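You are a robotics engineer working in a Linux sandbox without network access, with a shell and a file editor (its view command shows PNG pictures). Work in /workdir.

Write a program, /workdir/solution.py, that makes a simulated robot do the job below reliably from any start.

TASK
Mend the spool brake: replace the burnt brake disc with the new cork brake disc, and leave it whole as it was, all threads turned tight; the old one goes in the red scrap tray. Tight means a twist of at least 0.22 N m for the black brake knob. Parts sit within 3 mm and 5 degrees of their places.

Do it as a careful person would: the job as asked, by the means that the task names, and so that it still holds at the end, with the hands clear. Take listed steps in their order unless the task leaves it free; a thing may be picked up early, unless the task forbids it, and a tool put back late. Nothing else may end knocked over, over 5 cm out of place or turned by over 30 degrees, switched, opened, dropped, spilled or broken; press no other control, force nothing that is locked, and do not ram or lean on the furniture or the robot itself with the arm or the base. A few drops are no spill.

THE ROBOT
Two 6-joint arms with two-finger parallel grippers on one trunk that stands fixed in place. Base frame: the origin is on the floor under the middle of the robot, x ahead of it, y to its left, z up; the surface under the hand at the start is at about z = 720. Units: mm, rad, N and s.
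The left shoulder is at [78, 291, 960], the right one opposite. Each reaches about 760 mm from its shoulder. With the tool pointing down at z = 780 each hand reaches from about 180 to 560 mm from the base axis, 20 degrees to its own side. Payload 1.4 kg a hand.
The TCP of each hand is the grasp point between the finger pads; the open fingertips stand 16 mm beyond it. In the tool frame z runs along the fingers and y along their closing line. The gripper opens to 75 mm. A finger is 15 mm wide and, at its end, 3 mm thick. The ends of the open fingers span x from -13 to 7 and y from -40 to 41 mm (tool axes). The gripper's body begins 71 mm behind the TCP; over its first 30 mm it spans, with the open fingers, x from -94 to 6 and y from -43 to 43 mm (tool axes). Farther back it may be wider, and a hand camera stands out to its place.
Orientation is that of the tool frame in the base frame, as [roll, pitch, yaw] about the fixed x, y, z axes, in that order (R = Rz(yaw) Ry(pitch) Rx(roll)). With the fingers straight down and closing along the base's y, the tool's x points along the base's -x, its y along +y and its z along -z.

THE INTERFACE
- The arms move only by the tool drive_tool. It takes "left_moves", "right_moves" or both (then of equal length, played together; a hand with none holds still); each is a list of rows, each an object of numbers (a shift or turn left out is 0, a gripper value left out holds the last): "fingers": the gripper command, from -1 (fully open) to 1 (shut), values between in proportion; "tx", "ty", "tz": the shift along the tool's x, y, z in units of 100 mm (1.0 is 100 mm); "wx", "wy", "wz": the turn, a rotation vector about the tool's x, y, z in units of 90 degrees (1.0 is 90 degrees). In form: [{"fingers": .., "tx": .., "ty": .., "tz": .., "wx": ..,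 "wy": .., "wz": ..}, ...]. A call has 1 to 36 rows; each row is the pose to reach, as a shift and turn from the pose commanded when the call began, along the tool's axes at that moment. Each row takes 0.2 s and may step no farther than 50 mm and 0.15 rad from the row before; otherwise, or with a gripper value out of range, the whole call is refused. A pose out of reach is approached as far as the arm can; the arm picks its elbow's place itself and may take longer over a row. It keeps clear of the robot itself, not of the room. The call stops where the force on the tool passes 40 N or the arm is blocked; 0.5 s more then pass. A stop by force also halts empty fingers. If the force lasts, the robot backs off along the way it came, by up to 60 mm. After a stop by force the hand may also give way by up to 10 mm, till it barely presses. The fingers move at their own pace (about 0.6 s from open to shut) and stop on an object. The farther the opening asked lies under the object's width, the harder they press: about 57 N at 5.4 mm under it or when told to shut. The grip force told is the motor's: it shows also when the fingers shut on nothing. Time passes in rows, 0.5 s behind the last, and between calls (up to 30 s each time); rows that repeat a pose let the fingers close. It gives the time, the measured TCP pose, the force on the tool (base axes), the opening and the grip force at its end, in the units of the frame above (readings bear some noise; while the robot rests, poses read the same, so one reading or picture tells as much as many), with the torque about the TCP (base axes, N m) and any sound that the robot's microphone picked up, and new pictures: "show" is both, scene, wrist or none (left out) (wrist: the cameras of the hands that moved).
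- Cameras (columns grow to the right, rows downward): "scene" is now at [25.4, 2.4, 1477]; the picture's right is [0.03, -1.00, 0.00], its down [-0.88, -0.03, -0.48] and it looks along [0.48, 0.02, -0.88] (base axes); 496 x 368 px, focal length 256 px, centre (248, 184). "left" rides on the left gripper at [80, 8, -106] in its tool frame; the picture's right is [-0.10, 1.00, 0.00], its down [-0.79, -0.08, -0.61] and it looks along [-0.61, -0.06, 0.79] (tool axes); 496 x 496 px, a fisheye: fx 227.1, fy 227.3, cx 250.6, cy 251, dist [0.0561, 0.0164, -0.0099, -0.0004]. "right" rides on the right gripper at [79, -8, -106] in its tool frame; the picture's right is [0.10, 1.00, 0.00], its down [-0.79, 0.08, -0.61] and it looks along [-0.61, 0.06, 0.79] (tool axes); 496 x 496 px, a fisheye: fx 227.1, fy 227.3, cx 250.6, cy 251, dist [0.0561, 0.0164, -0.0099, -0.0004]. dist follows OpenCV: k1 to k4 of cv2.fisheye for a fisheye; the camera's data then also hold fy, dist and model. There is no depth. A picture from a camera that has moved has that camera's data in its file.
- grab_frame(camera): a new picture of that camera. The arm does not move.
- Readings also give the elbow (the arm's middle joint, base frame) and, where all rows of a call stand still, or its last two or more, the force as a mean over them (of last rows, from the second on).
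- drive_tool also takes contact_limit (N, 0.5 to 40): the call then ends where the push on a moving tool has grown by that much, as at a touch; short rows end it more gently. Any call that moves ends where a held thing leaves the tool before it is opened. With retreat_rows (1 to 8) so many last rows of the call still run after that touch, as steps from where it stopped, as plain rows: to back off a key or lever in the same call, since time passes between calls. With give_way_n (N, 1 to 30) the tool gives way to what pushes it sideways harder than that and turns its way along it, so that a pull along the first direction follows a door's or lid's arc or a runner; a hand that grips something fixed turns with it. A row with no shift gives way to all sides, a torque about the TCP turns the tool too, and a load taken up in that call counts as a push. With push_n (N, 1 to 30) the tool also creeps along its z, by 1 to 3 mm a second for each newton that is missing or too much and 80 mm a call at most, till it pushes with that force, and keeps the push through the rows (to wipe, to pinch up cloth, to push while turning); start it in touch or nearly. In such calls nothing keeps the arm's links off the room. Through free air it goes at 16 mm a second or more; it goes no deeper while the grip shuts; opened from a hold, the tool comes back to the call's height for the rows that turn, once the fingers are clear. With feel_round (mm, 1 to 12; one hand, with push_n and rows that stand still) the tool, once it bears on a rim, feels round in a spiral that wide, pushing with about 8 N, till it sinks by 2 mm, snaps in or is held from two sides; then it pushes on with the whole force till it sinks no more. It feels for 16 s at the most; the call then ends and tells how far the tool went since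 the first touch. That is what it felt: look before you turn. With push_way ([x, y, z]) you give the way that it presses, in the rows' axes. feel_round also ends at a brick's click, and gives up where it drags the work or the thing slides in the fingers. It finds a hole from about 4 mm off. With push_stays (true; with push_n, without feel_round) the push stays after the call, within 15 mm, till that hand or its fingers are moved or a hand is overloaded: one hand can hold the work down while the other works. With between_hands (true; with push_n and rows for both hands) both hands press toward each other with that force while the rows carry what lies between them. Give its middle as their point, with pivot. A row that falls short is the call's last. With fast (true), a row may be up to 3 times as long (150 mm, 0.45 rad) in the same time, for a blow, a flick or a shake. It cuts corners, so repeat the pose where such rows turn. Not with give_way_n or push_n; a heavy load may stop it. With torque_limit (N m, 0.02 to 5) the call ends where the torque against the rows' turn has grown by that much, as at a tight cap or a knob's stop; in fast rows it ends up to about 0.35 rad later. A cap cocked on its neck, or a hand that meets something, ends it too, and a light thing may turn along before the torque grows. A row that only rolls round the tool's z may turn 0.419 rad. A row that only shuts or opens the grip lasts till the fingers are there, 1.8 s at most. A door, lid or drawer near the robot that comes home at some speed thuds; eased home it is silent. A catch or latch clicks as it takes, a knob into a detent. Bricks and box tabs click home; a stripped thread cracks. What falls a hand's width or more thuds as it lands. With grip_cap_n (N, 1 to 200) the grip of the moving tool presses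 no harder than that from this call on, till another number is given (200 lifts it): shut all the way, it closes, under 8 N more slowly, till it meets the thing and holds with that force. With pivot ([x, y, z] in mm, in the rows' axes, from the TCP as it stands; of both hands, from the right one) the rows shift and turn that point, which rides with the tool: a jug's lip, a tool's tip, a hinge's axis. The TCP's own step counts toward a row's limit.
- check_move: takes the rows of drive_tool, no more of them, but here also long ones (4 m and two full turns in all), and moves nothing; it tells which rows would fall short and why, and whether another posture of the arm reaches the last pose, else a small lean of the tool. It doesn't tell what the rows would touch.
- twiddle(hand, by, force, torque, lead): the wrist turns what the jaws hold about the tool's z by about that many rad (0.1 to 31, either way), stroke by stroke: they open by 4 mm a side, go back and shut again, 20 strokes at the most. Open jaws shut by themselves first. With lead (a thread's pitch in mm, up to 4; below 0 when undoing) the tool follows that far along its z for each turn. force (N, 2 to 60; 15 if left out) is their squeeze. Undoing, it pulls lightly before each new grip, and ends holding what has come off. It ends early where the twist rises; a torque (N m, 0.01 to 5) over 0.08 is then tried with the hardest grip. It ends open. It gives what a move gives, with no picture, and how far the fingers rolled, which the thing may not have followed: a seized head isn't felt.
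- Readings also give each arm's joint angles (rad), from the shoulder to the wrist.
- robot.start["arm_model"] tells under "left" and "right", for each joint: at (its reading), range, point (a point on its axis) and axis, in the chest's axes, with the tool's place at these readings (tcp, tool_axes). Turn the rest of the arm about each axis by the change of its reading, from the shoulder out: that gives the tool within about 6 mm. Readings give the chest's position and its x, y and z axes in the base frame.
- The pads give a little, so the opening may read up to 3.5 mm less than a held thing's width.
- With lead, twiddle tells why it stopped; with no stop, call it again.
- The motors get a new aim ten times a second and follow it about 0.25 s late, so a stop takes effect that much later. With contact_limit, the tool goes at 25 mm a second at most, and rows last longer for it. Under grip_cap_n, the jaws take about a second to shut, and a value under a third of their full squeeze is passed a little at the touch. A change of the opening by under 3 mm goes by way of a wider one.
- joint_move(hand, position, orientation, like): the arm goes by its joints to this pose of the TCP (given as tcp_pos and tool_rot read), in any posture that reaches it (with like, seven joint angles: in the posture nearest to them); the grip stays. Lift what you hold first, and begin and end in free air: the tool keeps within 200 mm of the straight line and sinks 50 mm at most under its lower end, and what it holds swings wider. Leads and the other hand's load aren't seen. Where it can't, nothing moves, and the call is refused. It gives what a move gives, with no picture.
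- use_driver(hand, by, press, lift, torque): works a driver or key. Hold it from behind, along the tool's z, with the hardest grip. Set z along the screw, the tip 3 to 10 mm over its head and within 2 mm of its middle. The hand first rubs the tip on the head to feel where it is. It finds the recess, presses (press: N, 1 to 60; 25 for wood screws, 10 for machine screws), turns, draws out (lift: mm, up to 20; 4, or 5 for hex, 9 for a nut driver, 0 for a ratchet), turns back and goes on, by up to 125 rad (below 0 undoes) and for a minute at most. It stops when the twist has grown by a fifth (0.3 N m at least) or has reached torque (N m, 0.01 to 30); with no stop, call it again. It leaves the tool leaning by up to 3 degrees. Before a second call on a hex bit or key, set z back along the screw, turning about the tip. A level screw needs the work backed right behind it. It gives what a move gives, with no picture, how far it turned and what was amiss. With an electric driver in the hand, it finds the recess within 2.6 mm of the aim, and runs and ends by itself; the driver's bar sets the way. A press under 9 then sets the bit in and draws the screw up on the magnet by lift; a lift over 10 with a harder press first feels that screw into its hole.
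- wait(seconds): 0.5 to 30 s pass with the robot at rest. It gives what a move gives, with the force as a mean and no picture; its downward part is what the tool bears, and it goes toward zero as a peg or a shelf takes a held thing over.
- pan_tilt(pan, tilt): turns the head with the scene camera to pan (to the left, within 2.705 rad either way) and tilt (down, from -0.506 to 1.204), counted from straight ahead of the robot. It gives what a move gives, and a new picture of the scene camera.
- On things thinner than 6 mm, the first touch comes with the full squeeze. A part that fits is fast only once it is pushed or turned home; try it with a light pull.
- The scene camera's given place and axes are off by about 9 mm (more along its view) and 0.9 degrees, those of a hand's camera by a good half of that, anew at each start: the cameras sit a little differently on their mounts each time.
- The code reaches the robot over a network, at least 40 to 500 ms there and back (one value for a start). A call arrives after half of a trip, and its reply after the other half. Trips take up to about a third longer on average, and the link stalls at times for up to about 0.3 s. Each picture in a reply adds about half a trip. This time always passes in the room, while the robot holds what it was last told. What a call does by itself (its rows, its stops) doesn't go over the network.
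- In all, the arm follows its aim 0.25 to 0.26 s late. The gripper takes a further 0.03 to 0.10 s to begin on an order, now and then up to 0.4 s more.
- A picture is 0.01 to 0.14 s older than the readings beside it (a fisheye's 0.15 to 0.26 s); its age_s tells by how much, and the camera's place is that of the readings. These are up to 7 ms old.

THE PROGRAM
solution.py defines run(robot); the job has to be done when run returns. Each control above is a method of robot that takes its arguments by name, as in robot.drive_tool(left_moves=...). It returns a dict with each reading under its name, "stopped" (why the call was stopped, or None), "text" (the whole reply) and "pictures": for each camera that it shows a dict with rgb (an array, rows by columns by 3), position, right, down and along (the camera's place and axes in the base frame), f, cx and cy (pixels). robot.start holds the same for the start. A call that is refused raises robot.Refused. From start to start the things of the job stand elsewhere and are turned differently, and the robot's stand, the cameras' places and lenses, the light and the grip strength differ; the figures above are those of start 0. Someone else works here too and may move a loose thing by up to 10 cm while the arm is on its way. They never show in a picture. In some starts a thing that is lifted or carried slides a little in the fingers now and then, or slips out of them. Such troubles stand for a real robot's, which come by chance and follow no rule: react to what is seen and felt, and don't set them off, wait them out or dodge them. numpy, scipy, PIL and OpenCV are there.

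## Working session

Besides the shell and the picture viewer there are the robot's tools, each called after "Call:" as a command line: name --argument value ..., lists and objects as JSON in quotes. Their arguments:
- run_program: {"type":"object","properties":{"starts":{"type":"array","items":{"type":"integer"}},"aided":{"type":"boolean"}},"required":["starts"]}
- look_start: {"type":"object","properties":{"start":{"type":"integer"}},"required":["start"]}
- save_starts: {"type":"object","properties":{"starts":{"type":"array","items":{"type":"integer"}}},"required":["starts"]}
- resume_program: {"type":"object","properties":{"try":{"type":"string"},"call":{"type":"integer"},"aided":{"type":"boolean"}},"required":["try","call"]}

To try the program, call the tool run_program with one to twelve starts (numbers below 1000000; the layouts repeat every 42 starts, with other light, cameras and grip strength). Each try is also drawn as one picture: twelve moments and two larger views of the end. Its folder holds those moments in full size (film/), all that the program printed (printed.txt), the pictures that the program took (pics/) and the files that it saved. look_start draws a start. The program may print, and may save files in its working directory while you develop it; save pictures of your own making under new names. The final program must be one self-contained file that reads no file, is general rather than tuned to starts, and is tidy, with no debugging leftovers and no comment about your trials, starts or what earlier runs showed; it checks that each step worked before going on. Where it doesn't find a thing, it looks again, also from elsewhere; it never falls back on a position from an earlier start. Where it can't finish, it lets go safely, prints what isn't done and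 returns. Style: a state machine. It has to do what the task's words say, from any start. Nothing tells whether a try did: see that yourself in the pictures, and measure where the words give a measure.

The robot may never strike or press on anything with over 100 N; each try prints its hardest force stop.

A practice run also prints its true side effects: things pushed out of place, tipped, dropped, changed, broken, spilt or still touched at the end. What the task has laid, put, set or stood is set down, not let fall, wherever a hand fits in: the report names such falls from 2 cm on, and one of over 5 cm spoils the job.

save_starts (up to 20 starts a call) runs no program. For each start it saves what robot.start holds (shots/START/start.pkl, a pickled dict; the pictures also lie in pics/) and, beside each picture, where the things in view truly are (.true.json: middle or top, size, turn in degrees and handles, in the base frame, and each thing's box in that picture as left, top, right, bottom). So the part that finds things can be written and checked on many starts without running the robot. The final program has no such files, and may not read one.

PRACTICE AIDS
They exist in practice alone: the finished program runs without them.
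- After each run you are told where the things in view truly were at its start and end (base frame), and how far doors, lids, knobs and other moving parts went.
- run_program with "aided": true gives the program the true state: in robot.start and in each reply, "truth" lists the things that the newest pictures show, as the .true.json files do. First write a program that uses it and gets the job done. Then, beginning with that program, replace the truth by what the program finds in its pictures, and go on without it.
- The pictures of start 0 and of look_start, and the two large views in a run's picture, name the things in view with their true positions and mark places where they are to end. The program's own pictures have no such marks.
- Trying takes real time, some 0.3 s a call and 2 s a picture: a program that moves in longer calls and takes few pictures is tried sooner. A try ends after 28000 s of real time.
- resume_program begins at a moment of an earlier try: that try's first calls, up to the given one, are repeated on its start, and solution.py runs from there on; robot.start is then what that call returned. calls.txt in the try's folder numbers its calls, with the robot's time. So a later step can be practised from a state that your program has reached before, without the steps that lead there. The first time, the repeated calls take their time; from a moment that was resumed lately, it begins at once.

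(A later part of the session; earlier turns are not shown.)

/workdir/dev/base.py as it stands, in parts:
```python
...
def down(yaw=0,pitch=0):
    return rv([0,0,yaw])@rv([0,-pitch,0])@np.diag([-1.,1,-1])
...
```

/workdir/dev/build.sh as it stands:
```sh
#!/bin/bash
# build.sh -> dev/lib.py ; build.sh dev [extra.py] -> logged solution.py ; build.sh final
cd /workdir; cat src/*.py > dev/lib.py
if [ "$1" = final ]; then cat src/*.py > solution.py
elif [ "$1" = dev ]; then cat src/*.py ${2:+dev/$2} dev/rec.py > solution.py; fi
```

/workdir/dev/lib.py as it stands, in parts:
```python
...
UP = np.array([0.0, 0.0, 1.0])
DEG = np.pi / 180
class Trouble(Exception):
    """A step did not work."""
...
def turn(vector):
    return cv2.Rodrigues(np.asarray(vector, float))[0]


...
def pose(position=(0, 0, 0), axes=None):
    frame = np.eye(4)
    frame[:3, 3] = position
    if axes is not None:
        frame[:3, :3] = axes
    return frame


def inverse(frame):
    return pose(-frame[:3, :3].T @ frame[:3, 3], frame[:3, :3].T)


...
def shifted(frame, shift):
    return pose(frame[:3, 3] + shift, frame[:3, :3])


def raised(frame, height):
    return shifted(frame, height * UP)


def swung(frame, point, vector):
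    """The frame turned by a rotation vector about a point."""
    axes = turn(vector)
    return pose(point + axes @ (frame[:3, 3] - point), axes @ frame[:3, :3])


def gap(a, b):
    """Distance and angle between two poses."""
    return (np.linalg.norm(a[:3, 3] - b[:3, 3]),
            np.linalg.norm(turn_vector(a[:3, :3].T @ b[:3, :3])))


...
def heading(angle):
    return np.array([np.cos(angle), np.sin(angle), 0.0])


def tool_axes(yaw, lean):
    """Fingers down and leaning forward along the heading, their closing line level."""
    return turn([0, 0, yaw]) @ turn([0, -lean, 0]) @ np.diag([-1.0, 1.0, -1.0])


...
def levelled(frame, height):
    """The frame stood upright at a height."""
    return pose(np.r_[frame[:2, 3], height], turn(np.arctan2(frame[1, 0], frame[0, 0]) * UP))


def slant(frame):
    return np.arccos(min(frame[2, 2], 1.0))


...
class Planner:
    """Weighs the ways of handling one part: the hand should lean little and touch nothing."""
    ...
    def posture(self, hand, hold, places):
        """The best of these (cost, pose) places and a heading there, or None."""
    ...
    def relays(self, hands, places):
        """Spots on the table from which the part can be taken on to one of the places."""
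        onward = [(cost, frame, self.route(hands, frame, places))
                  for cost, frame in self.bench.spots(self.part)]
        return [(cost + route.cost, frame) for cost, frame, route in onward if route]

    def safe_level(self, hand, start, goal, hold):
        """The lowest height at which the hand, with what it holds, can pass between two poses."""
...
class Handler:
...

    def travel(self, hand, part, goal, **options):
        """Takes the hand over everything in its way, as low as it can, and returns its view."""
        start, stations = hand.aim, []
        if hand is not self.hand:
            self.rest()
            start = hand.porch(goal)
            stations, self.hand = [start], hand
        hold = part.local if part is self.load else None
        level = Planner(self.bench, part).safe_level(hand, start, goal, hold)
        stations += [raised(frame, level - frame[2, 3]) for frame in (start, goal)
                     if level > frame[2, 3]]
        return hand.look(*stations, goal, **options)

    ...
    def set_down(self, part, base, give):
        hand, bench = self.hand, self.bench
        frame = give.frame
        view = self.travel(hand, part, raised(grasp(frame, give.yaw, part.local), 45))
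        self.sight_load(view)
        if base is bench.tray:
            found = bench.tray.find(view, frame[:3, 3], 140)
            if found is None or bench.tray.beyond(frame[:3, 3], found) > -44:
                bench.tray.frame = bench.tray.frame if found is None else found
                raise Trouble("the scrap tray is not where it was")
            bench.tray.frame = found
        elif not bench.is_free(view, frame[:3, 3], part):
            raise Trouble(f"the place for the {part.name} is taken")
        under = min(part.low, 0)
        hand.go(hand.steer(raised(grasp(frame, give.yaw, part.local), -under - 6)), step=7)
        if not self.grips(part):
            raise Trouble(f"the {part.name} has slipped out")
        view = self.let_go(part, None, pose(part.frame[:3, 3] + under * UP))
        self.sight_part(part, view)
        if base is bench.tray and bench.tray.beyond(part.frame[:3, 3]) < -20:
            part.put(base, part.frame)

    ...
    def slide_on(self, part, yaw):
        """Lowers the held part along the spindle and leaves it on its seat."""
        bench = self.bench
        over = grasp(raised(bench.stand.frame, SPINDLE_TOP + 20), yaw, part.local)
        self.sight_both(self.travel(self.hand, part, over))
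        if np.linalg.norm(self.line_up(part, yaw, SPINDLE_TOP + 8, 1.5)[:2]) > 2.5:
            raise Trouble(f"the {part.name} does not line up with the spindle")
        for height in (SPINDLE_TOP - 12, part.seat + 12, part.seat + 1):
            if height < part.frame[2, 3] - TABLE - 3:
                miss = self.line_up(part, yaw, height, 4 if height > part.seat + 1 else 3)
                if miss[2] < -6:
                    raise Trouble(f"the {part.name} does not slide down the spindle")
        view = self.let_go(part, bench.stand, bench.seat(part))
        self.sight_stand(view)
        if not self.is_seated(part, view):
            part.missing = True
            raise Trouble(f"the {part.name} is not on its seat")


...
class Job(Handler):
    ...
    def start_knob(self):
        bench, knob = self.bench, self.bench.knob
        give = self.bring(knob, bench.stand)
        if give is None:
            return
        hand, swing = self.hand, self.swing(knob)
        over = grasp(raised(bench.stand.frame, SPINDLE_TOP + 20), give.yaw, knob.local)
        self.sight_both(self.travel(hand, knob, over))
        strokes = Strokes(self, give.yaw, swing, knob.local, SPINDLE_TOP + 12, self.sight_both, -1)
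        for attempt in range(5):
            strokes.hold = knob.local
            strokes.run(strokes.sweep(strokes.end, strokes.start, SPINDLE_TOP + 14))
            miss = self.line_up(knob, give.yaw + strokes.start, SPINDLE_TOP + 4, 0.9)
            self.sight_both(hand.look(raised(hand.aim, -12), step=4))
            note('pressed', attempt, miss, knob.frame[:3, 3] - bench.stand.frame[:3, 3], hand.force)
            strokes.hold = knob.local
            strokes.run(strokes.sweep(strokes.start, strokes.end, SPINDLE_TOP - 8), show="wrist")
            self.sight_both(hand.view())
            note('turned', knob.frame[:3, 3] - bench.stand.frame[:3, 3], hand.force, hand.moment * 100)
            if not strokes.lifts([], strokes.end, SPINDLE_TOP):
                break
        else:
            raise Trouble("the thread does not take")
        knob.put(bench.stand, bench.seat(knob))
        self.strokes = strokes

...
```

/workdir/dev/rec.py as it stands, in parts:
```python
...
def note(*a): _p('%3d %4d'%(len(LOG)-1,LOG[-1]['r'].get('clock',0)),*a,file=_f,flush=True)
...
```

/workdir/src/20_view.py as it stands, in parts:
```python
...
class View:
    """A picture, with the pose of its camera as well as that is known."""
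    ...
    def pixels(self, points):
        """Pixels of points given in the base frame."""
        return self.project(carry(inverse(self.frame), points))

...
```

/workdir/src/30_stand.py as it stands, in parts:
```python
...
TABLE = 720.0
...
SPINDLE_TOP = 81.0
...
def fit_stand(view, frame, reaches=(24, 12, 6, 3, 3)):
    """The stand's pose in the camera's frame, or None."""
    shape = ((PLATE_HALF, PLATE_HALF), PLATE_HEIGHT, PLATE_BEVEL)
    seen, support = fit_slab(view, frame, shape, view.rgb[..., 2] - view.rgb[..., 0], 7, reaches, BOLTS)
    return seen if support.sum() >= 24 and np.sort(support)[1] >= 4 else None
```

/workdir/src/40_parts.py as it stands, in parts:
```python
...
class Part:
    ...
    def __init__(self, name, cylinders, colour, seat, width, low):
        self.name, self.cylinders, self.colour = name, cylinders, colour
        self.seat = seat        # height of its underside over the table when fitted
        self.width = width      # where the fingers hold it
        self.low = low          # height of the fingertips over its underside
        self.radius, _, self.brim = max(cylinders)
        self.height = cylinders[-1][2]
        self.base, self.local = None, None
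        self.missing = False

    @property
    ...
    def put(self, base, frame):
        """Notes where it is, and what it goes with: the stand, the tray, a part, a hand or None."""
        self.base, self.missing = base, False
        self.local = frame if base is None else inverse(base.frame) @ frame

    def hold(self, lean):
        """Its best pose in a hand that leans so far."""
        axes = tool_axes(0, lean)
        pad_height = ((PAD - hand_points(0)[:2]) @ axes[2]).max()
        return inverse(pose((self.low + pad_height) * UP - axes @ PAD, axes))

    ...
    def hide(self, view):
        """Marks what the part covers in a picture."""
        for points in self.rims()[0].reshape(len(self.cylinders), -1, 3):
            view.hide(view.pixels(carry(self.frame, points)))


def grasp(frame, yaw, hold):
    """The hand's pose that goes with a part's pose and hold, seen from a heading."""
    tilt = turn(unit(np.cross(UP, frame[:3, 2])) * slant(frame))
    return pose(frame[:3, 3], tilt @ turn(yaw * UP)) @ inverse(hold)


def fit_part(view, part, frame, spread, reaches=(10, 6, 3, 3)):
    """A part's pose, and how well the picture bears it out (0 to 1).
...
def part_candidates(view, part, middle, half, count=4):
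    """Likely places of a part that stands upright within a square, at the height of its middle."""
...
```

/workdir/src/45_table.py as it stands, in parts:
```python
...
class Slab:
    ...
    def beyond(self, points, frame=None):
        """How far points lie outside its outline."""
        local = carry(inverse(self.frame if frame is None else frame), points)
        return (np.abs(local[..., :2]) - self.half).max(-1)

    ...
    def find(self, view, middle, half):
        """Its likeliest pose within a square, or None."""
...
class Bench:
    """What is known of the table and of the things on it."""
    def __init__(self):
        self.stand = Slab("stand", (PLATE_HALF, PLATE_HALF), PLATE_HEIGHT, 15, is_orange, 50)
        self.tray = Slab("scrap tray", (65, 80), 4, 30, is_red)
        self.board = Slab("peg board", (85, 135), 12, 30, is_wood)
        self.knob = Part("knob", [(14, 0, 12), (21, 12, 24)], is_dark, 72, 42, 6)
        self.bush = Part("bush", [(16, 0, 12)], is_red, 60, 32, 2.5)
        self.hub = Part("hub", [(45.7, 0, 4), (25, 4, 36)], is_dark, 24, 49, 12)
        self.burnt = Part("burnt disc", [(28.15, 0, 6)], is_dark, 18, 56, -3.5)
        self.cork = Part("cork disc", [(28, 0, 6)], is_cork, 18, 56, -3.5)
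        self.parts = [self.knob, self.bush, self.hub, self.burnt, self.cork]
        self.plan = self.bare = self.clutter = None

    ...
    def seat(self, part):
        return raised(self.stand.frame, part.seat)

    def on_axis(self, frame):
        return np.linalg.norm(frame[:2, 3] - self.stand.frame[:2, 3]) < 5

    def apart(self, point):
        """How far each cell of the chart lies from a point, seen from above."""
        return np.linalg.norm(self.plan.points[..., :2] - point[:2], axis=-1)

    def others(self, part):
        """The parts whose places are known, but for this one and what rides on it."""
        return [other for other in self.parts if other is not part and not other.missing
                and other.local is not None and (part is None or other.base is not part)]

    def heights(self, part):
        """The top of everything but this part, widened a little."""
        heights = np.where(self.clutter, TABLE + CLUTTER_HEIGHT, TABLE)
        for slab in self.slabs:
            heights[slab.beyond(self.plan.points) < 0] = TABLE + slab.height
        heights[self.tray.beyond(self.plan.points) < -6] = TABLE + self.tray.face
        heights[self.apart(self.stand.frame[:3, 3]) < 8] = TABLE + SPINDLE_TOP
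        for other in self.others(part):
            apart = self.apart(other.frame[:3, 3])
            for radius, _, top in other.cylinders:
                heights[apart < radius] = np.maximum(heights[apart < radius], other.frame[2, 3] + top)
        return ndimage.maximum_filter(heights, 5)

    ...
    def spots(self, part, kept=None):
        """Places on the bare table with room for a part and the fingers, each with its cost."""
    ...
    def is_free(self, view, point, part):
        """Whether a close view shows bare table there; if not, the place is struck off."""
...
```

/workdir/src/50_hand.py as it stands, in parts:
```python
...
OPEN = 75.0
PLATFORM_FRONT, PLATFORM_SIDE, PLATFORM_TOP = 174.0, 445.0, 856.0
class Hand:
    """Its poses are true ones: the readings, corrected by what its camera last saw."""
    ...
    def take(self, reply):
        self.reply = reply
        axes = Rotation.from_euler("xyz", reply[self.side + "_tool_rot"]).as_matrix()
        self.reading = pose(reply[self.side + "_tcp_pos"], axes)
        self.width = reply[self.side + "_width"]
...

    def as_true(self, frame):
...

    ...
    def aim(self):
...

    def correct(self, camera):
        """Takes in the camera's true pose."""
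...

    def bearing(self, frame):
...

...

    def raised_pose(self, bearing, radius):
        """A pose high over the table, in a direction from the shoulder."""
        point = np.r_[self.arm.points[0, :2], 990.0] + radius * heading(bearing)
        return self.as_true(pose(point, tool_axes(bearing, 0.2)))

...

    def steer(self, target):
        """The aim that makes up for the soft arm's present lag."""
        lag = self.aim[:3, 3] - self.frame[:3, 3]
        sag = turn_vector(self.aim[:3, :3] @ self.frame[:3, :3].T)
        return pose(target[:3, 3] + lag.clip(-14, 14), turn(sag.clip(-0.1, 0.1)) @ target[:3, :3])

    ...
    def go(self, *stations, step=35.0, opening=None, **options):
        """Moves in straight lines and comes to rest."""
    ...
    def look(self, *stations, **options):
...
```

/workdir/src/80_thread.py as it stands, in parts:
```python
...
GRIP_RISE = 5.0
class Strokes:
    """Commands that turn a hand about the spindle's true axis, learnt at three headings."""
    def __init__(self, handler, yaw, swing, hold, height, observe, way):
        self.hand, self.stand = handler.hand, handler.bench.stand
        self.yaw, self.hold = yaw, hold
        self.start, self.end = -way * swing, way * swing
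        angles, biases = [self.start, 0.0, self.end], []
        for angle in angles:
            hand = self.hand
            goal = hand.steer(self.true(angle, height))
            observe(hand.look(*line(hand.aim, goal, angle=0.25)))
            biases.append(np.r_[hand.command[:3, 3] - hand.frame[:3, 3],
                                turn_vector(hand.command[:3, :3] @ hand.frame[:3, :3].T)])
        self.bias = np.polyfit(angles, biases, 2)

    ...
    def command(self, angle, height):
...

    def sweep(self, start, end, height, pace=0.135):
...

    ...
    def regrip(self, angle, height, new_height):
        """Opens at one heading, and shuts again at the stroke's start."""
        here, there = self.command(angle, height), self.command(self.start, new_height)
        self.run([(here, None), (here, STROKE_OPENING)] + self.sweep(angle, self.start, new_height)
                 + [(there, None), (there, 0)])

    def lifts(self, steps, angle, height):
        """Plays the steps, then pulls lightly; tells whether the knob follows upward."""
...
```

View /workdir/dev/m.png

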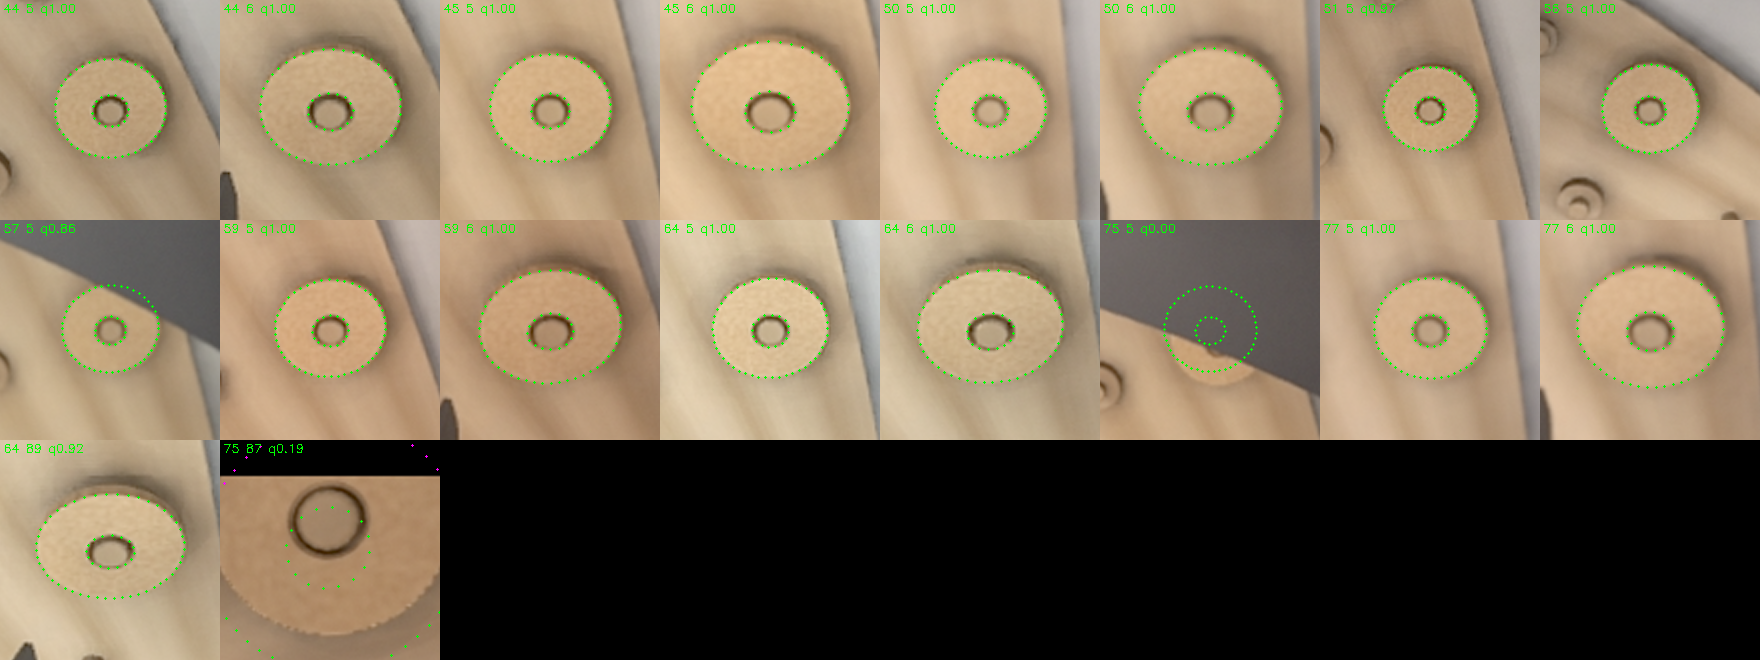

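```bash
cd /workdir && python - <<'E'
p='src/50_hand.py'; s=open(p).read()
a=s.index('    def raised_pose('); b=s.index('    def steer(')
s=s[:a]+'''    def distance(self, point):
        return np.linalg.norm(point[:2] - self.arm.points[0, :2])

    def high_pose(self, bearing, radius, height=990.0, lean=0.2):
        """A pose well over the table, in a direction from the shoulder."""
        point = np.r_[self.arm.points[0, :2], height] + radius * heading(bearing)
        return self.as_true(pose(point, tool_axes(bearing, lean)))

    def porch(self, frame):
        """The pose by which it comes from its rest to a place over the table, and goes back."""
        return self.high_pose(self.bearing(frame), np.clip(self.distance(frame[:3, 3]), 270, 340))

    def rest_pose(self):
        return self.high_pose(0.8 if self.side == "left" else -0.8, 275)

    def lookout(self, point):
        """A pose from which its camera overlooks a place."""
        radius = np.clip(self.distance(point) + 20, 270, 400)
        return self.high_pose(np.clip(self.arm.bearing(point), -1.2, 1.2), radius, 900.0, 0.0)

'''+s[b:]
open(p,'w').write(s)

p='src/45_table.py'; s=open(p).read()
s=s.replace('is_red, 60, 32, 2.5)','is_red, 60, 32, 3.5)')
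a=s.index('    def others('); b=s.index('    def heights(')
s=s[:a]+'''    def others(self, part):
        """The parts whose places are known, but for this one."""
        return [other for other in self.parts if other is not part and not other.missing]

'''+s[b:]
open(p,'w').write(s)

p='src/40_parts.py'; s=open(p).read()
s=s.replace('''        self.base, self.local = None, None
        self.missing = False
''','''        self.base, self.local = None, None
        self.missing = True
''')
s=s.replace("the stand, the tray, a part, a hand or None","the stand, the tray, a hand or None")
s=s.replace('''    def hold(self, lean):''','''    def lose(self):
        """Notes that it has to be looked for, starting from where it last was."""
        self.put(None, levelled(self.frame, TABLE))
        self.missing = True

    @property
    def squeeze(self):
        """An opening that holds it with full force, yet catches nothing else if it slips out."""
        return self.width - 11

    def hold(self, lean):''')
open(p,'w').write(s)

p='src/80_thread.py'; s=open(p).read()
s=s.replace('self.hand, self.stand = handler.hand, handler.bench.stand','self.hand, self.stand, self.knob = handler.hand, handler.bench.stand, handler.bench.knob')
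s=s.replace('(there, 0)])','(there, self.knob.squeeze)])')
open(p,'w').write(s)
E
cat > src/70_handling.py <<'E'


# ---------------------------------------------------------------- handling the parts

# How far a part's pose may be off, along and about its own axes.
LYING = [5, 5, 5, 0.03, 0.03, 1e-3]
SPOTTED = [8, 8, 10, 0.05, 0.05, 1e-3]
SEATED = [1.5, 1.5, 5, 0.04, 0.04, 1e-3]
HELD = [4, 0.7, 4, 0.005, 0.06, 1e-3]
SLID = [9, 0.7, 9, 0.005, 0.25, 1e-3]


class Handler:
    """Picks parts up and sets them down, with one hand at work and the other at rest."""

    def __init__(self, robot):
        self.robot, self.bench = robot, Bench()
        self.hands = [Hand(robot, "left"), Hand(robot, "right")]
        self.hand = None

    @property
    def load(self):
        return next((part for part in self.bench.parts if part.base in self.hands), None)

    # ------------------------------------------------------------ moving

    def rest(self):
        """Takes the working hand out of the way."""
        hand = self.hand
        if hand is not None:
            porch = hand.porch(hand.aim)
            level = Planner(self.bench, None).safe_level(hand, hand.aim, porch, None)
            hand.go(raised(hand.aim, np.clip(level - hand.aim[2, 3], 0, 90)), porch, hand.rest_pose(),
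                    step=45, opening=OPEN)
        self.hand = None

    def employ(self, hand):
        """Makes this the working hand; the first time, it takes its bearings from the stand."""
        if hand is not self.hand and not hand.corrected:
            point = self.bench.stand.frame[:3, 3]
            if hand.distance(point) < 640:
                self.finds_stand(self.travel(hand, None, hand.lookout(point), opening=OPEN))

    def travel(self, hand, part, goal, **options):
        """Takes the hand over everything in its way, as low as it can, and returns its view."""
        start, stations = hand.aim, []
        if hand is not self.hand:
            self.rest()
            start = hand.porch(goal)
            stations, self.hand = [start], hand
        load = self.load
        level = Planner(self.bench, load).safe_level(hand, start, goal, load and load.local)
        stations += [raised(frame, level - frame[2, 3]) for frame in (start, goal)
                     if level > frame[2, 3]]
        return hand.look(*stations, goal, **options)

    def home_in(self, target, observe, within, tries):
        """Steers the hand by sight to where target() wants it; returns the shift still missing."""
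        hand = self.hand
        for _ in range(tries):
            observe(hand.look(hand.steer(target()), step=8))
            distance, angle = gap(hand.frame, target())
            if distance < within and angle < within * DEG:
                break
        return target()[:3, 3] - hand.frame[:3, 3]

    # ------------------------------------------------------------ seeing

    def finds_stand(self, view):
        """Corrects the hand's pose by the stand or, where that has been moved, the stand's."""
        hand, stand = self.hand, self.bench.stand
        seen = fit_stand(view, stand.frame)
        if seen is None:
            rough = stand.find(view, stand.frame[:3, 3], 140)
            seen = None if rough is None else fit_stand(view, rough)
        if seen is None:
            return False
        seen = min((seen @ pose(axes=turn(k * 90 * DEG * UP)) for k in range(4)),
                   key=lambda each: gap(view.frame @ each, stand.frame)[1])
        found = levelled(view.frame @ seen, TABLE)
        distance, angle = gap(found, stand.frame)
        if distance > (18 if hand.corrected else 60) or angle > (6 if hand.corrected else 10) * DEG:
            stand.frame = found
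        view.frame = stand.frame @ inverse(seen)
        hand.correct(view.frame)
        for other in self.hands:
            if not other.corrected:
                other.offset = hand.offset * [1, 1, 0]
        return True

    def sight_stand(self, view):
        if not self.finds_stand(view):
            raise Trouble("the stand is not in sight")

    def spot_part(self, view, part, middle, half):
        """The part's pose where a view shows it within a square, or None."""
        fits = [fit_part(view, part, pose(point), SPOTTED)
                for point in part_candidates(view, part, middle, half)]
        fits = [(frame, quality) for frame, quality in fits
                if not any(other.colour is part.colour
                           and np.linalg.norm(frame[:2, 3] - other.frame[:2, 3]) < other.radius
                           for other in self.bench.others(part))]
        frame, quality = max(fits, key=lambda fit: fit[1], default=(None, 0))
        return frame if quality > 0.75 else None

    def sight_part(self, part, view):
        """Brings up to date where a part lies as seen from the working hand."""
        if part.base is self.bench.stand:
            self.sight_stand(view)
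            return
        frame, quality = fit_part(view, part, part.frame, LYING)
        if quality < 0.75:
            frame = self.spot_part(view, part, part.frame[:3, 3], 130)
        if frame is None:
            part.lose()
            raise Trouble(f"the {part.name} is not where it was")
        part.put(None, frame)

    def sight_load(self, view):
        """Checks that the hand still holds its part, and sees how that sits in the fingers now."""
        part, hand = self.load, self.hand
        if not self.grips(part):
            raise Trouble(f"the {part.name} has slipped out")
        frame, quality = fit_part(view, part, part.frame, HELD)
        if quality < 0.8:
            slid, better = fit_part(view, part, part.frame, SLID, (24, 16, 10, 6, 3, 3))
            if better > quality + 0.1:
                frame, quality = slid, better
        if quality > 0.5:
            part.put(hand, frame)
        part.hide(view)
        return quality > 0.5

    def sight_both(self, view):
        if not self.sight_load(view):
            raise Trouble(f"the {self.load.name} does not show in the hand")
        self.sight_stand(view)

    def grips(self, part):
        return part.squeeze + 3 < self.hand.width < part.width + 5

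    def is_seated(self, part, view):
        frame, quality = fit_part(view, part, self.bench.seat(part), SEATED)
        distance = np.linalg.norm(frame[:3, 3] - self.bench.seat(part)[:3, 3])
        return quality > 0.6 and distance < 3 and slant(frame) < 4 * DEG

    # ------------------------------------------------------------ taking

    def places(self, part, base):
        """Where a part may be set down on the stand, in the tray or (None) on the table."""
        bench = self.bench
        if base is bench.stand:
            return [(0.0, bench.seat(part))]
        if base is bench.tray:
            return [(0.15 * np.hypot(x, y), base.frame @ pose([x, y, base.face]))
                    for x in (0, -12, 12) for y in (0, -25, 25)]
        kept = None
        if part is not bench.hub and bench.hub.base is bench.stand:
            route = Planner(bench, bench.hub).route(self.hands, bench.hub.frame, bench.spots(bench.hub))
            kept = route and route.give.frame
        return bench.spots(part, kept)

    def plan(self, part, base, hands, swing):
        planner, places = Planner(self.bench, part, swing), self.places(part, base)
        return (planner.route(hands, part.frame, places)
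                or base and planner.route(hands, part.frame, planner.relays(self.hands, places)))

    def hover(self, part, route):
        """The pose from which the hand looks at a part before it takes it."""
        top = part.frame[2, 3] + part.height
        if self.bench.on_axis(part.frame):
            top = max(top, TABLE + SPINDLE_TOP)
        return raised(grasp(part.frame, route.take.yaw, route.hold),
                      top + 28 - part.frame[2, 3] - part.low)

    def approach(self, part, base):
        """Brings an open hand over the part, in a posture that will also do for setting it down."""
        route, swing = None, self.swing(part)
        for _ in range(5):
            route = (route and self.plan(part, base, [route.hand], swing)
                     or self.plan(part, base, self.hands, swing))
            if not route:
                raise Trouble(f"no hand can take the {part.name} there")
            hand = route.hand
            if hand is self.hand:
                distance, angle = gap(hand.frame, self.hover(part, route))
                if distance < 22 and angle < 15 * DEG and hand.width > OPEN - 1:
                    return route
            elif part.base is not self.bench.stand:
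                self.employ(hand)
            self.sight_part(part, self.travel(hand, part, self.hover(part, route), opening=OPEN))
        raise Trouble(f"the hand does not get over the {part.name}")

    def straddle(self, part, route, rise=0.0):
        """Lowers the open fingers round the part."""
        def target(height):
            return lambda: raised(grasp(part.frame, route.take.yaw, route.hold), rise + height)

        def observe(view):
            self.sight_part(part, view)

        miss = self.home_in(target(part.height - part.low + 8 - rise), observe, 4, 3)
        if np.linalg.norm(miss) < 6:
            miss = self.home_in(target(0), observe, 1.8, 4)
        if np.linalg.norm(miss[:2]) > 3.5 or not -5.5 < miss[2] < 3:
            raise Trouble(f"the fingers do not get round the {part.name}")

    def fetch(self, part, base):
        """Picks the part up and lifts it clear."""
        route = self.approach(part, base)
        self.straddle(part, route)
        hand, threaded = self.hand, self.bench.on_axis(part.frame)
        lift = TABLE + SPINDLE_TOP + 20 - part.frame[2, 3] if threaded else 30
        hand.go(opening=part.squeeze)
        if not self.grips(part):
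            raise Trouble(f"the fingers have missed the {part.name}")
        part.put(hand, hand.frame @ route.hold)
        goal = raised(hand.aim, max(lift, 30) + 4)
        self.sight_load(hand.look(goal, step=8))
        if goal[2, 3] - hand.frame[2, 3] > 20:
            raise Trouble(f"the {part.name} does not come up")

    def swing(self, part):
        return 45 * DEG if part is self.bench.knob else 0.0

    # ------------------------------------------------------------ setting down

    def bring(self, part, base):
        """Takes a part to the stand, the tray or (None) the table, or one leg of the way."""
        if self.load is not part:
            self.fetch(part, base)
        planner, places = Planner(self.bench, part, self.swing(part)), self.places(part, base)
        give = planner.posture(self.hand, part.local, places)
        if give is None and base is not None:
            base, give = None, planner.posture(self.hand, part.local, planner.relays(self.hands, places))
        if give is None:
            raise Trouble(f"there is no place for the {part.name}")
        if base is not self.bench.stand:
            self.set_down(part, base, give)
        elif part is self.bench.knob:
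            return give
        else:
            self.slide_on(part, give.yaw)

    def let_go(self, part, base, frame):
        """Opens the fingers, draws them off upward and returns the view from there."""
        hand = self.hand
        hand.go(opening=min(part.width + 22, OPEN))
        part.put(base, frame)
        top = TABLE + SPINDLE_TOP if self.bench.on_axis(frame) else frame[2, 3]
        rise = max(top - frame[2, 3] - 16, part.height) - part.low + 28
        return hand.look(raised(hand.aim, rise), step=12, opening=OPEN)

    def set_down(self, part, base, give):
        hand, bench = self.hand, self.bench
        frame = give.frame
        view = self.travel(hand, part, raised(grasp(frame, give.yaw, part.local), 45))
        self.sight_load(view)
        if base is bench.tray:
            found = bench.tray.find(view, frame[:3, 3], 140)
            if found is None:
                raise Trouble("the scrap tray is not in sight")
            shift, bench.tray.frame = found[:3, 3] - bench.tray.frame[:3, 3], found
            frame = shifted(frame, shift)
            if np.linalg.norm(shift) > 20 or bench.tray.beyond(frame[:3, 3]) > -44:
                return
        elif not bench.is_free(view, frame[:3, 3], part):
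            raise Trouble(f"the place for the {part.name} is taken")
        under = min(part.low, 0)
        low = hand.steer(raised(grasp(frame, give.yaw, part.local), -under - 9))
        hand.go(raised(low, hand.aim[2, 3] - low[2, 3]), low, step=8)
        if not self.grips(part):
            raise Trouble(f"the {part.name} has slipped out")
        view = self.let_go(part, None, pose(part.frame[:3, 3] + under * UP))
        self.sight_part(part, view)
        if base is bench.tray and bench.tray.beyond(part.frame[:3, 3]) < -20:
            part.put(base, part.frame)

    def line_up(self, part, yaw, height, within):
        """Brings the held part onto the spindle's axis, at a height over the table."""
        def target():
            return grasp(raised(self.bench.stand.frame, height), yaw, part.local)

        return self.home_in(target, self.sight_both, within, 5)

    def slide_on(self, part, yaw):
        """Lowers the held part along the spindle and leaves it on its seat."""
        bench = self.bench
        over = grasp(raised(bench.stand.frame, SPINDLE_TOP + 20), yaw, part.local)
        self.sight_both(self.travel(self.hand, part, over))
        if np.linalg.norm(self.line_up(part, yaw, SPINDLE_TOP + 8, 1.5)[:2]) > 2.5:
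            raise Trouble(f"the {part.name} does not line up with the spindle")
        for height in (SPINDLE_TOP - 10, part.seat + 12, part.seat):
            if height < part.frame[2, 3] - TABLE - 3:
                miss = self.line_up(part, yaw, height, 4 if height > part.seat else 3)
                if miss[2] < -6:
                    raise Trouble(f"the {part.name} does not slide down the spindle")
        view = self.let_go(part, bench.stand, bench.seat(part))
        self.sight_stand(view)
        if not self.is_seated(part, view):
            part.lose()
            raise Trouble(f"the {part.name} is not on its seat")
E
cat > src/90_job.py <<'E'


# ---------------------------------------------------------------- the job, as a state machine

class Job(Handler):
    """Each state is a method; what is known of the parts decides which comes next."""

    def __init__(self, robot):
        super().__init__(robot)
        self.surveyed = self.tight = self.troubled = False
        self.undone = 0.0       # by how much the knob had to be turned to come off

    def next_state(self):
        bench = self.bench
        if self.troubled:
            return self.recover
        if not self.surveyed:
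            return self.survey
        if self.load is None and any(part.missing for part in bench.parts):
            return self.search
        if bench.burnt.base is not bench.tray:
            if bench.knob.base is bench.stand:
                return self.unscrew_knob
            if bench.knob.base is not None:
                return self.park_knob
            if bench.bush.base is not None:
                return self.park_bush
            if bench.hub.base is not None:
                return self.park_hub
            return self.scrap_burnt_disc
        if bench.cork.base is not bench.stand:
            return self.fit_cork_disc
        if bench.hub.base is not bench.stand:
            return self.fit_hub
        if bench.bush.base is not bench.stand:
            return self.fit_bush
        if bench.knob.base is not bench.stand:
            return self.start_knob
        if not self.tight:
            return self.tighten_knob
        return None

    def survey(self):
        bench = self.bench
        for hand in self.hands:
            hand.go(hand.rest_pose(), step=45)
        view = View(self.robot.pan_tilt(pan=0.0, tilt=1.08)["pictures"]["scene"])
        view.hide(view.pixels(np.array([[x, y, PLATFORM_TOP] for x in (0, PLATFORM_FRONT)
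                                        for y in (-PLATFORM_SIDE, PLATFORM_SIDE)])))
        bench.survey(view)
        for part in (bench.burnt, bench.hub, bench.bush, bench.knob):
            part.put(bench.stand, bench.seat(part))
        bench.cork.put(None, bench.board.frame)
        bench.cork.lose()
        self.surveyed = True

    def locate(self, part, view, middle):
        """Whether a view shows the missing part, on the spindle or near a point."""
        bench = self.bench
        near = np.linalg.norm(bench.stand.frame[:2, 3] - middle[:2]) < 120
        if near and self.finds_stand(view) and self.is_seated(part, view):
            part.put(bench.stand, bench.seat(part))
            return True
        for height in (4, 20):
            frame = self.spot_part(view, part, np.r_[middle[:2], TABLE + height], 190)
            if frame is not None:
                inside = part is bench.burnt and bench.tray.beyond(frame[:3, 3]) < -20
                part.put(bench.tray if inside else None, frame)
                return True
        return False

    def search(self):
        part = next(part for part in self.bench.parts if part.missing)
        last = part.frame[:3, 3]
        for point in [last] + [last + 160 * heading(angle) for angle in np.arange(6) * 60 * DEG]:
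            hand = min(self.hands, key=lambda hand: hand.distance(point) - 120 * (hand is self.hand))
            self.employ(hand)
            if self.locate(part, self.travel(hand, part, hand.lookout(point), opening=OPEN), point):
                return
        raise Trouble(f"the {part.name} is not to be found")

    def recover(self):
        """Lets go of what is not properly held, and draws the hand back."""
        hand, part = self.hand, self.load
        self.troubled = False
        if hand is None:
            return
        if part is not None and self.grips(part):
            before = hand.frame[2, 3]
            hand.go(raised(hand.frame, 18), step=8)
            if hand.frame[2, 3] - before > 6:
                return
            hand.go(raised(hand.frame, 0), step=8)
        if part is not None:
            part.lose()
        hand.go(opening=OPEN)
        hand.go(raised(hand.aim, np.clip(TABLE + 140 - hand.aim[2, 3], 0, 100)), step=15)

    def unscrew_knob(self):
        knob, swing = self.bench.knob, self.swing(self.bench.knob)
        route = self.approach(knob, None)
        self.straddle(knob, route, GRIP_RISE)
        hand, height = self.hand, knob.seat + GRIP_RISE
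        strokes = Strokes(self, route.take.yaw, swing, route.hold, height, self.sight_stand, 1)
        while self.undone < 12 * 2 * np.pi:
            strokes.regrip(strokes.end, height, height)
            if not self.grips(knob):
                raise Trouble("the fingers have missed the knob")
            self.undone += 2 * swing
            level = hand.frame[2, 3]
            if strokes.lifts(strokes.sweep(strokes.start, strokes.end, height), strokes.end, height):
                under = SPINDLE_TOP + hand.frame[2, 3] - level
                frame = hand.frame @ route.hold
                knob.put(hand, raised(frame, TABLE + under - frame[2, 3]))
                self.sight_load(hand.look())
                return
        raise Trouble("the knob does not come off")

    def park_knob(self):
        self.bring(self.bench.knob, None)

    def park_bush(self):
        self.bring(self.bench.bush, None)

    def park_hub(self):
        self.bring(self.bench.hub, None)

    def scrap_burnt_disc(self):
        self.bring(self.bench.burnt, self.bench.tray)

    def fit_cork_disc(self):
        self.bring(self.bench.cork, self.bench.stand)

    def fit_hub(self):
        self.bring(self.bench.hub, self.bench.stand)

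    def fit_bush(self):
        self.bring(self.bench.bush, self.bench.stand)

    def start_knob(self):
        bench, knob = self.bench, self.bench.knob
        give = self.bring(knob, bench.stand)
        if give is None:
            return
        hand, swing = self.hand, self.swing(knob)
        over = grasp(raised(bench.stand.frame, SPINDLE_TOP + 20), give.yaw, knob.local)
        self.sight_both(self.travel(hand, knob, over))
        strokes = Strokes(self, give.yaw, swing, knob.local, SPINDLE_TOP + 12, self.sight_both, -1)
        for attempt in range(5):
            strokes.hold = knob.local
            strokes.run(strokes.sweep(strokes.end, strokes.start, SPINDLE_TOP + 14))
            miss = self.line_up(knob, give.yaw + strokes.start, SPINDLE_TOP + 4, 0.9)
            self.sight_both(hand.look(raised(hand.aim, -12), step=4))
            note('pressed', attempt, miss, knob.frame[:3, 3] - bench.stand.frame[:3, 3], hand.force)
            strokes.hold = knob.local
            strokes.run(strokes.sweep(strokes.start, strokes.end, SPINDLE_TOP - 8), show="wrist")
            self.sight_both(hand.view())
            note('turned', knob.frame[:3, 3] - bench.stand.frame[:3, 3], hand.force, hand.moment * 100)
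            if not strokes.lifts([], strokes.end, SPINDLE_TOP):
                break
        else:
            raise Trouble("the thread does not take")
        strokes.run([(strokes.command(strokes.end, SPINDLE_TOP), None)] * 2)
        self.sight_stand(self.let_go(knob, bench.stand, bench.seat(knob)))

    def tighten_knob(self):
        knob, swing = self.bench.knob, self.swing(self.bench.knob)
        route = self.approach(knob, self.bench.stand)
        self.straddle(knob, route, GRIP_RISE)
        hand, height, turned = self.hand, knob.seat + GRIP_RISE, 2 * swing
        strokes = Strokes(self, route.take.yaw, swing, route.hold, height, self.sight_stand, -1)
        for stroke in range(32):
            strokes.regrip(strokes.end, height, height)
            turned += 2 * swing
            slow = turned > self.undone - 2.1 * np.pi / 2
            stopped = hand.run(strokes.sweep(strokes.start, strokes.end, height, 0.05 if slow else 0.135), torque_limit=0.3)
            note('stroke', stroke, slow, stopped, hand.width, hand.force, hand.moment * 100)
            if stopped:
                break
        for k in range(4):
            hand.look()
            note('hold', hand.force, hand.moment * 100, hand.reply[hand.side + '_tool_rot'])
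            if hand.moment[2] > 0.45: break
            hand.go(swung(hand.aim, self.bench.stand.frame[:3, 3], -0.04 * UP))
        view = self.let_go(knob, self.bench.stand, self.bench.seat(knob))
        self.sight_stand(view)
        note('seated', self.is_seated(knob, view))
        self.tight = True


def run(robot):
    job = Job(robot)
    troubles = 0
    while troubles < 6:
        state = job.next_state()
        if state is None:
            break
        note('STATE', state.__name__)
        try:
            state()
        except Trouble as trouble:
            troubles += 1
            job.troubled = True
            note('TROUBLE', trouble)
    if job.load is None:
        job.rest()
E
sed -i 's/def travel(self, hand, part, goal/def travel(self, hand, goal/; s/self.travel(hand, None, /self.travel(hand, /; s/self.travel(hand, part, /self.travel(hand, /; s/self.travel(self.hand, part, /self.travel(self.hand, /; s/self.travel(hand, knob, /self.travel(hand, /' src/70_handling.py src/90_job.py; grep -n "travel(" src/*.py; dev/build.sh dev; cd dev; python -c "import lib"; cat a24.py
```

```text
src/70_handling.py:42:                self.finds_stand(self.travel(hand, hand.lookout(point), opening=OPEN))
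src/70_handling.py:44:    def travel(self, hand, goal, **options):
src/70_handling.py:191:            self.sight_part(part, self.travel(hand, self.hover(part, route), opening=OPEN))
src/70_handling.py:257:        view = self.travel(hand, raised(grasp(frame, give.yaw, part.local), 45))
src/70_handling.py:290:        self.sight_both(self.travel(self.hand, over))
src/90_job.py:78:            if self.locate(part, self.travel(hand, hand.lookout(point), opening=OPEN), point):
src/90_job.py:147:        self.sight_both(self.travel(hand, over))
from parts import *
import time
def d(r):
    if r is None: return 'NONE'
    lean=np.arcsin(inverse(r.hold)[0,2])/DEG
    return '%s L%d c%.0f v%d>(%d,%d)v%d'%(r.hand.side[0],round(lean),r.cost,round((r.take.yaw-r.hand.bearing(r.take.frame))/DEG),*r.give.frame[:2,3],round((r.give.yaw-r.hand.bearing(r.give.frame))/DEG))
for r,s in [(10,12)]+[(12,s) for s in (57, 75, 51, 44, 64, 45, 59, 50, 56, 77)]:
    L=load(r,s); e=[e for e in L if e['call']=='pan_tilt'][0]; v=View(e['r']['pictures']['scene']); T=shot(s%42)[1]
    v.hide(v.pixels(np.array([[x,y,850] for x in (0,174) for y in (-445,445.)])))
    t0=time.time(); B=Bench(); B.survey(v); H=[Hand(Fake(L[0]['r']),x) for x in ('left','right')]
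    off=np.r_[B.stand.frame[:2,3]-T['orange spindle stand']['centre'][:2],0]
    for h in H: h.offset=off
    yaw=(turn_vector(B.stand.frame[:3,:3])[2]/DEG-T['orange spindle stand']['yaw']+45)%90-45
    for p in B.parts[:4]: p.put(B.stand,B.seat(p))
    B.bush.put(B.hub,B.bush.frame); B.cork.put(None,pose(np.array(T['new cork brake disc']['centre'])-3*UP+off))
    t1=time.time()
    rh=Planner(B,B.hub).route(H,B.hub.frame,B.spots(B.hub))
    rk=Planner(B,B.knob).route(H,raised(B.knob.frame,5),B.spots(B.knob,rh.give.frame),45*DEG)
    if rk: B.knob.put(None,rk.give.frame)
    B.hub.put(None,rh.give.frame)
    tr=[(0.1*np.hypot(x,y),B.tray.frame@pose([x,y,4])) for x,y in ((0,0),(0,20),(0,-20))]
    rb=Planner(B,B.burnt).route(H,B.burnt.frame,tr); B.burnt.put(None,tr[0][1])
    P=Planner(B,B.cork); rc=P.route(H,B.cork.frame,[(0,B.seat(B.cork))]); t2=time.time(); rr=P.relay(H,H,B.cork.frame,[(0,B.seat(B.cork))])
    print(s,'yaw %.1f'%yaw,'hub',d(rh),'| knob',d(rk),'| burnt',d(rb),'| cork',d(rc),'| relay',d(rr),'t %.1f %.1f %.1f'%(t1-t0,t2-t1,time.time()-t2))
```

```bash
cd /workdir && python - <<'E'
p='src/90_job.py'; s=open(p).read()
s=s.replace("if bench.knob.base is not None:","if not bench.is_parked(bench.knob):").replace("if bench.bush.base is not None:","if not bench.is_parked(bench.bush):").replace("if bench.hub.base is not None:","if not bench.is_parked(bench.hub):")
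open(p,'w').write(s)
p='src/45_table.py'; s=open(p).read()
s=s.replace('''    def apart(self''','''    def is_parked(self, part):
        return part.base is None and self.stand.beyond(part.frame[:3, 3]) > 0

    def apart(self''')
open(p,'w').write(s)
E
dev/build.sh dev
```

```text
(no output)
```

Call:
run_program --starts '[42,64,75,51]' --aided true

```text
start 42: the program ran to its end; ended at 466 s after 155 calls; force stops 0; side effects: none; picture: runs/014_start42/film.png
truly, at the start (base frame, mm): orange spindle stand middle [416.0, -6.0, 761.0], turned -130.0 degrees; new cork brake disc middle [339.0, 273.0, 745.0], turned -89.0 degrees; grey spool hub middle [416.0, -6.0, 762.0], turned -130.0 degrees; red spring bush middle [416.0, -6.0, 786.0], turned -130.0 degrees; black brake knob middle [416.0, -6.0, 804.0], turned -130.0 degrees; brake scrap top [429.0, -202.0, 724.0], turned -93.0 degrees; peg board middle [365.0, 231.0, 735.0], turned -89.0 degrees; red scrap tray middle [429.0, -202.0, 735.0], turned -93.0 degrees; folded blue t-shirt middle [377.0, 518.0, 749.0], turned -89.0 degrees; folded blue t-shirt middle [382.0, 522.0, 729.0], turned -91.0 degrees; spool brake leaflet middle [680.0, -71.0, 853.0], turned -100.0 degrees; blue work t-shirt middle [382.0, -442.0, 768.0]
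truly, at the end (base frame, mm): orange spindle stand middle [416.0, -6.0, 761.0], turned -130.0 degrees; new cork brake disc middle [415.0, -6.0, 787.0], turned -128.0 degrees; grey spool hub middle [302.0, -85.0, 738.0], turned -145.0 degrees; red spring bush middle [515.0, 82.0, 726.0], turned -113.0 degrees; black brake knob middle [300.0, 72.0, 732.0], turned -169.0 degrees; burnt brake disc middle [427.0, -193.0, 727.0], turned -153.0 degrees; brake scrap top [427.0, -194.0, 724.0], turned -93.0 degrees; folded blue t-shirt middle [377.0, 518.0, 749.0], turned -89.0 degrees; blue work t-shirt middle [382.0, -442.0, 768.0]; folded blue t-shirt middle [382.0, 522.0, 729.0], turned -91.0 degrees; grey laundry tray middle [360.0, -450.0, 750.0], turned 180.0 degrees; peg board middle [365.0, 231.0, 735.0], turned -89.0 degrees; red scrap tray middle [427.0, -194.0, 735.0], turned -93.0 degrees

start 64: the program ran to its end; ended at 436 s after 146 calls; force stops 0; side effects: none; picture: runs/014_start64/film.png
truly, at the start (base frame, mm): orange spindle stand middle [457.0, -32.0, 761.0], turned -128.0 degrees; new cork brake disc middle [424.0, 224.0, 745.0], turned -89.0 degrees; grey spool hub middle [457.0, -32.0, 762.0], turned -128.0 degrees; red spring bush middle [457.0, -32.0, 786.0], turned -128.0 degrees; black brake knob middle [457.0, -32.0, 804.0], turned -128.0 degrees; brake scrap top [444.0, -251.0, 724.0], turned -91.0 degrees; red scrap tray middle [444.0, -251.0, 735.0], turned -91.0 degrees; peg board middle [449.0, 182.0, 735.0], turned -89.0 degrees; blue work t-shirt middle [482.0, -492.0, 768.0]; grey laundry tray middle [460.0, -500.0, 750.0], turned 180.0 degrees; spool brake leaflet middle [733.0, 3.0, 853.0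], turned -99.0 degrees
truly, at the end (base frame, mm): orange spindle stand middle [457.0, -32.0, 761.0], turned -128.0 degrees; new cork brake disc middle [424.0, 224.0, 745.0], turned -89.0 degrees; grey spool hub middle [328.0, -118.0, 738.0], turned -127.0 degrees; red spring bush middle [552.0, -123.0, 726.0], turned -143.0 degrees; black brake knob middle [330.0, 28.0, 732.0], turned -169.0 degrees; burnt brake disc middle [444.0, -264.0, 727.0], turned -155.0 degrees; brake scrap top [446.0, -261.0, 724.0], turned -90.0 degrees; blue work t-shirt middle [482.0, -492.0, 768.0]; grey laundry tray middle [460.0, -500.0, 750.0], turned 180.0 degrees; folded blue t-shirt middle [477.0, 468.0, 749.0], turned -89.0 degrees; folded blue t-shirt middle [482.0, 472.0, 729.0], turned -91.0 degrees; red scrap tray middle [446.0, -261.0, 735.0], turned -90.0 degrees

start 75: the program ran to its end; ended at 391 s after 120 calls; force stops 0; side effects: none; picture: runs/014_start75/film.png
truly, at the start (base frame, mm): orange spindle stand middle [403.0, 167.0, 761.0], turned 2.0 degrees; new cork brake disc middle [198.0, 384.0, 745.0], turned -45.0 degrees; grey spool hub middle [403.0, 167.0, 762.0], turned 2.0 degrees; red spring bush middle [403.0, 167.0, 786.0], turned 2.0 degrees; black brake knob middle [403.0, 167.0, 804.0], turned 2.0 degrees; brake scrap top [560.0, 27.0, 724.0], turned -43.0 degrees; peg board middle [246.0, 372.0, 735.0], turned -45.0 degrees; spool brake leaflet middle [583.0, 418.0, 853.0], turned -46.0 degrees; red scrap tray middle [560.0, 27.0, 735.0], turned -43.0 degrees; folded blue t-shirt middle [42.0, 562.0, 749.0], turned -44.0 degrees; folded blue t-shirt middle [42.0, 569.0, 729.0], turned -46.0 degrees
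truly, at the end (base frame, mm): orange spindle stand middle [403.0, 166.0, 761.0], turned 3.0 degrees; new cork brake disc middle [198.0, 384.0, 745.0], turned -45.0 degrees; grey spool hub middle [413.0, 306.0, 738.0], turned 27.0 degrees; red spring bush middle [394.0, 32.0, 726.0], turned -16.0 degrees; black brake knob middle [536.0, 199.0, 732.0], turned -98.0 degrees; burnt brake disc middle [566.0, 49.0, 727.0], turned -4.0 degrees; brake scrap top [563.0, 27.0, 724.0], turned -44.0 degrees; peg board middle [246.0, 372.0, 735.0], turned -45.0 degrees; folded blue t-shirt middle [42.0, 562.0, 749.0], turned -44.0 degrees; folded blue t-shirt middle [42.0, 569.0, 729.0], turned -46.0 degrees; yellow tray middle [308.0, 732.0, 735.0], turned -135.0 degrees; spool brake leaflet middle [583.0, 418.0, 853.0], turned -46.0 degrees

start 51: the program ran to its end; ended at 905 s after 308 calls; force stops 0; side effects: none; picture: runs/014_start51/film.png
truly, at the start (base frame, mm): orange spindle stand middle [246.0, -76.0, 761.0], turned -65.0 degrees; new cork brake disc middle [272.0, 203.0, 745.0], turned -101.0 degrees; grey spool hub middle [246.0, -76.0, 762.0], turned -65.0 degrees; red spring bush middle [246.0, -76.0, 786.0], turned -65.0 degrees; black brake knob middle [246.0, -76.0, 804.0], turned -65.0 degrees; brake scrap top [248.0, -291.0, 724.0], turned -87.0 degrees; red scrap tray middle [248.0, -291.0, 735.0], turned -87.0 degrees; peg board middle [288.0, 156.0, 735.0], turned -101.0 degrees; blue work t-shirt middle [332.0, -492.0, 768.0]; grey laundry tray middle [310.0, -500.0, 750.0], turned 180.0 degrees; spool brake leaflet middle [641.0, -12.0, 853.0], turned -92.0 degrees; red towel middle [599.0, -532.0, 735.0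]
truly, at the end (base frame, mm): orange spindle stand middle [245.0, -76.0, 761.0], turned -65.0 degrees; grey spool hub middle [245.0, -77.0, 762.0], turned -35.0 degrees; red spring bush middle [245.0, -77.0, 786.0], turned -65.0 degrees; black brake knob middle [245.0, -76.0, 804.0], turned -27.0 degrees; burnt brake disc middle [252.0, -302.0, 727.0], turned -129.0 degrees; brake scrap top [245.0, -300.0, 724.0], turned -87.0 degrees; blue work t-shirt middle [332.0, -492.0, 768.0]; folded blue t-shirt middle [327.0, 468.0, 749.0], turned -89.0 degrees; grey laundry tray middle [310.0, -500.0, 750.0], turned 180.0 degrees; folded blue t-shirt middle [332.0, 472.0, 729.0], turned -91.0 degrees; red scrap tray middle [245.0, -300.0, 735.0], turned -87.0 degrees; peg board middle [288.0, 156.0, 735.0], turned -101.0 degrees; red towel middle [599.0, -532.0, 735.0]
```

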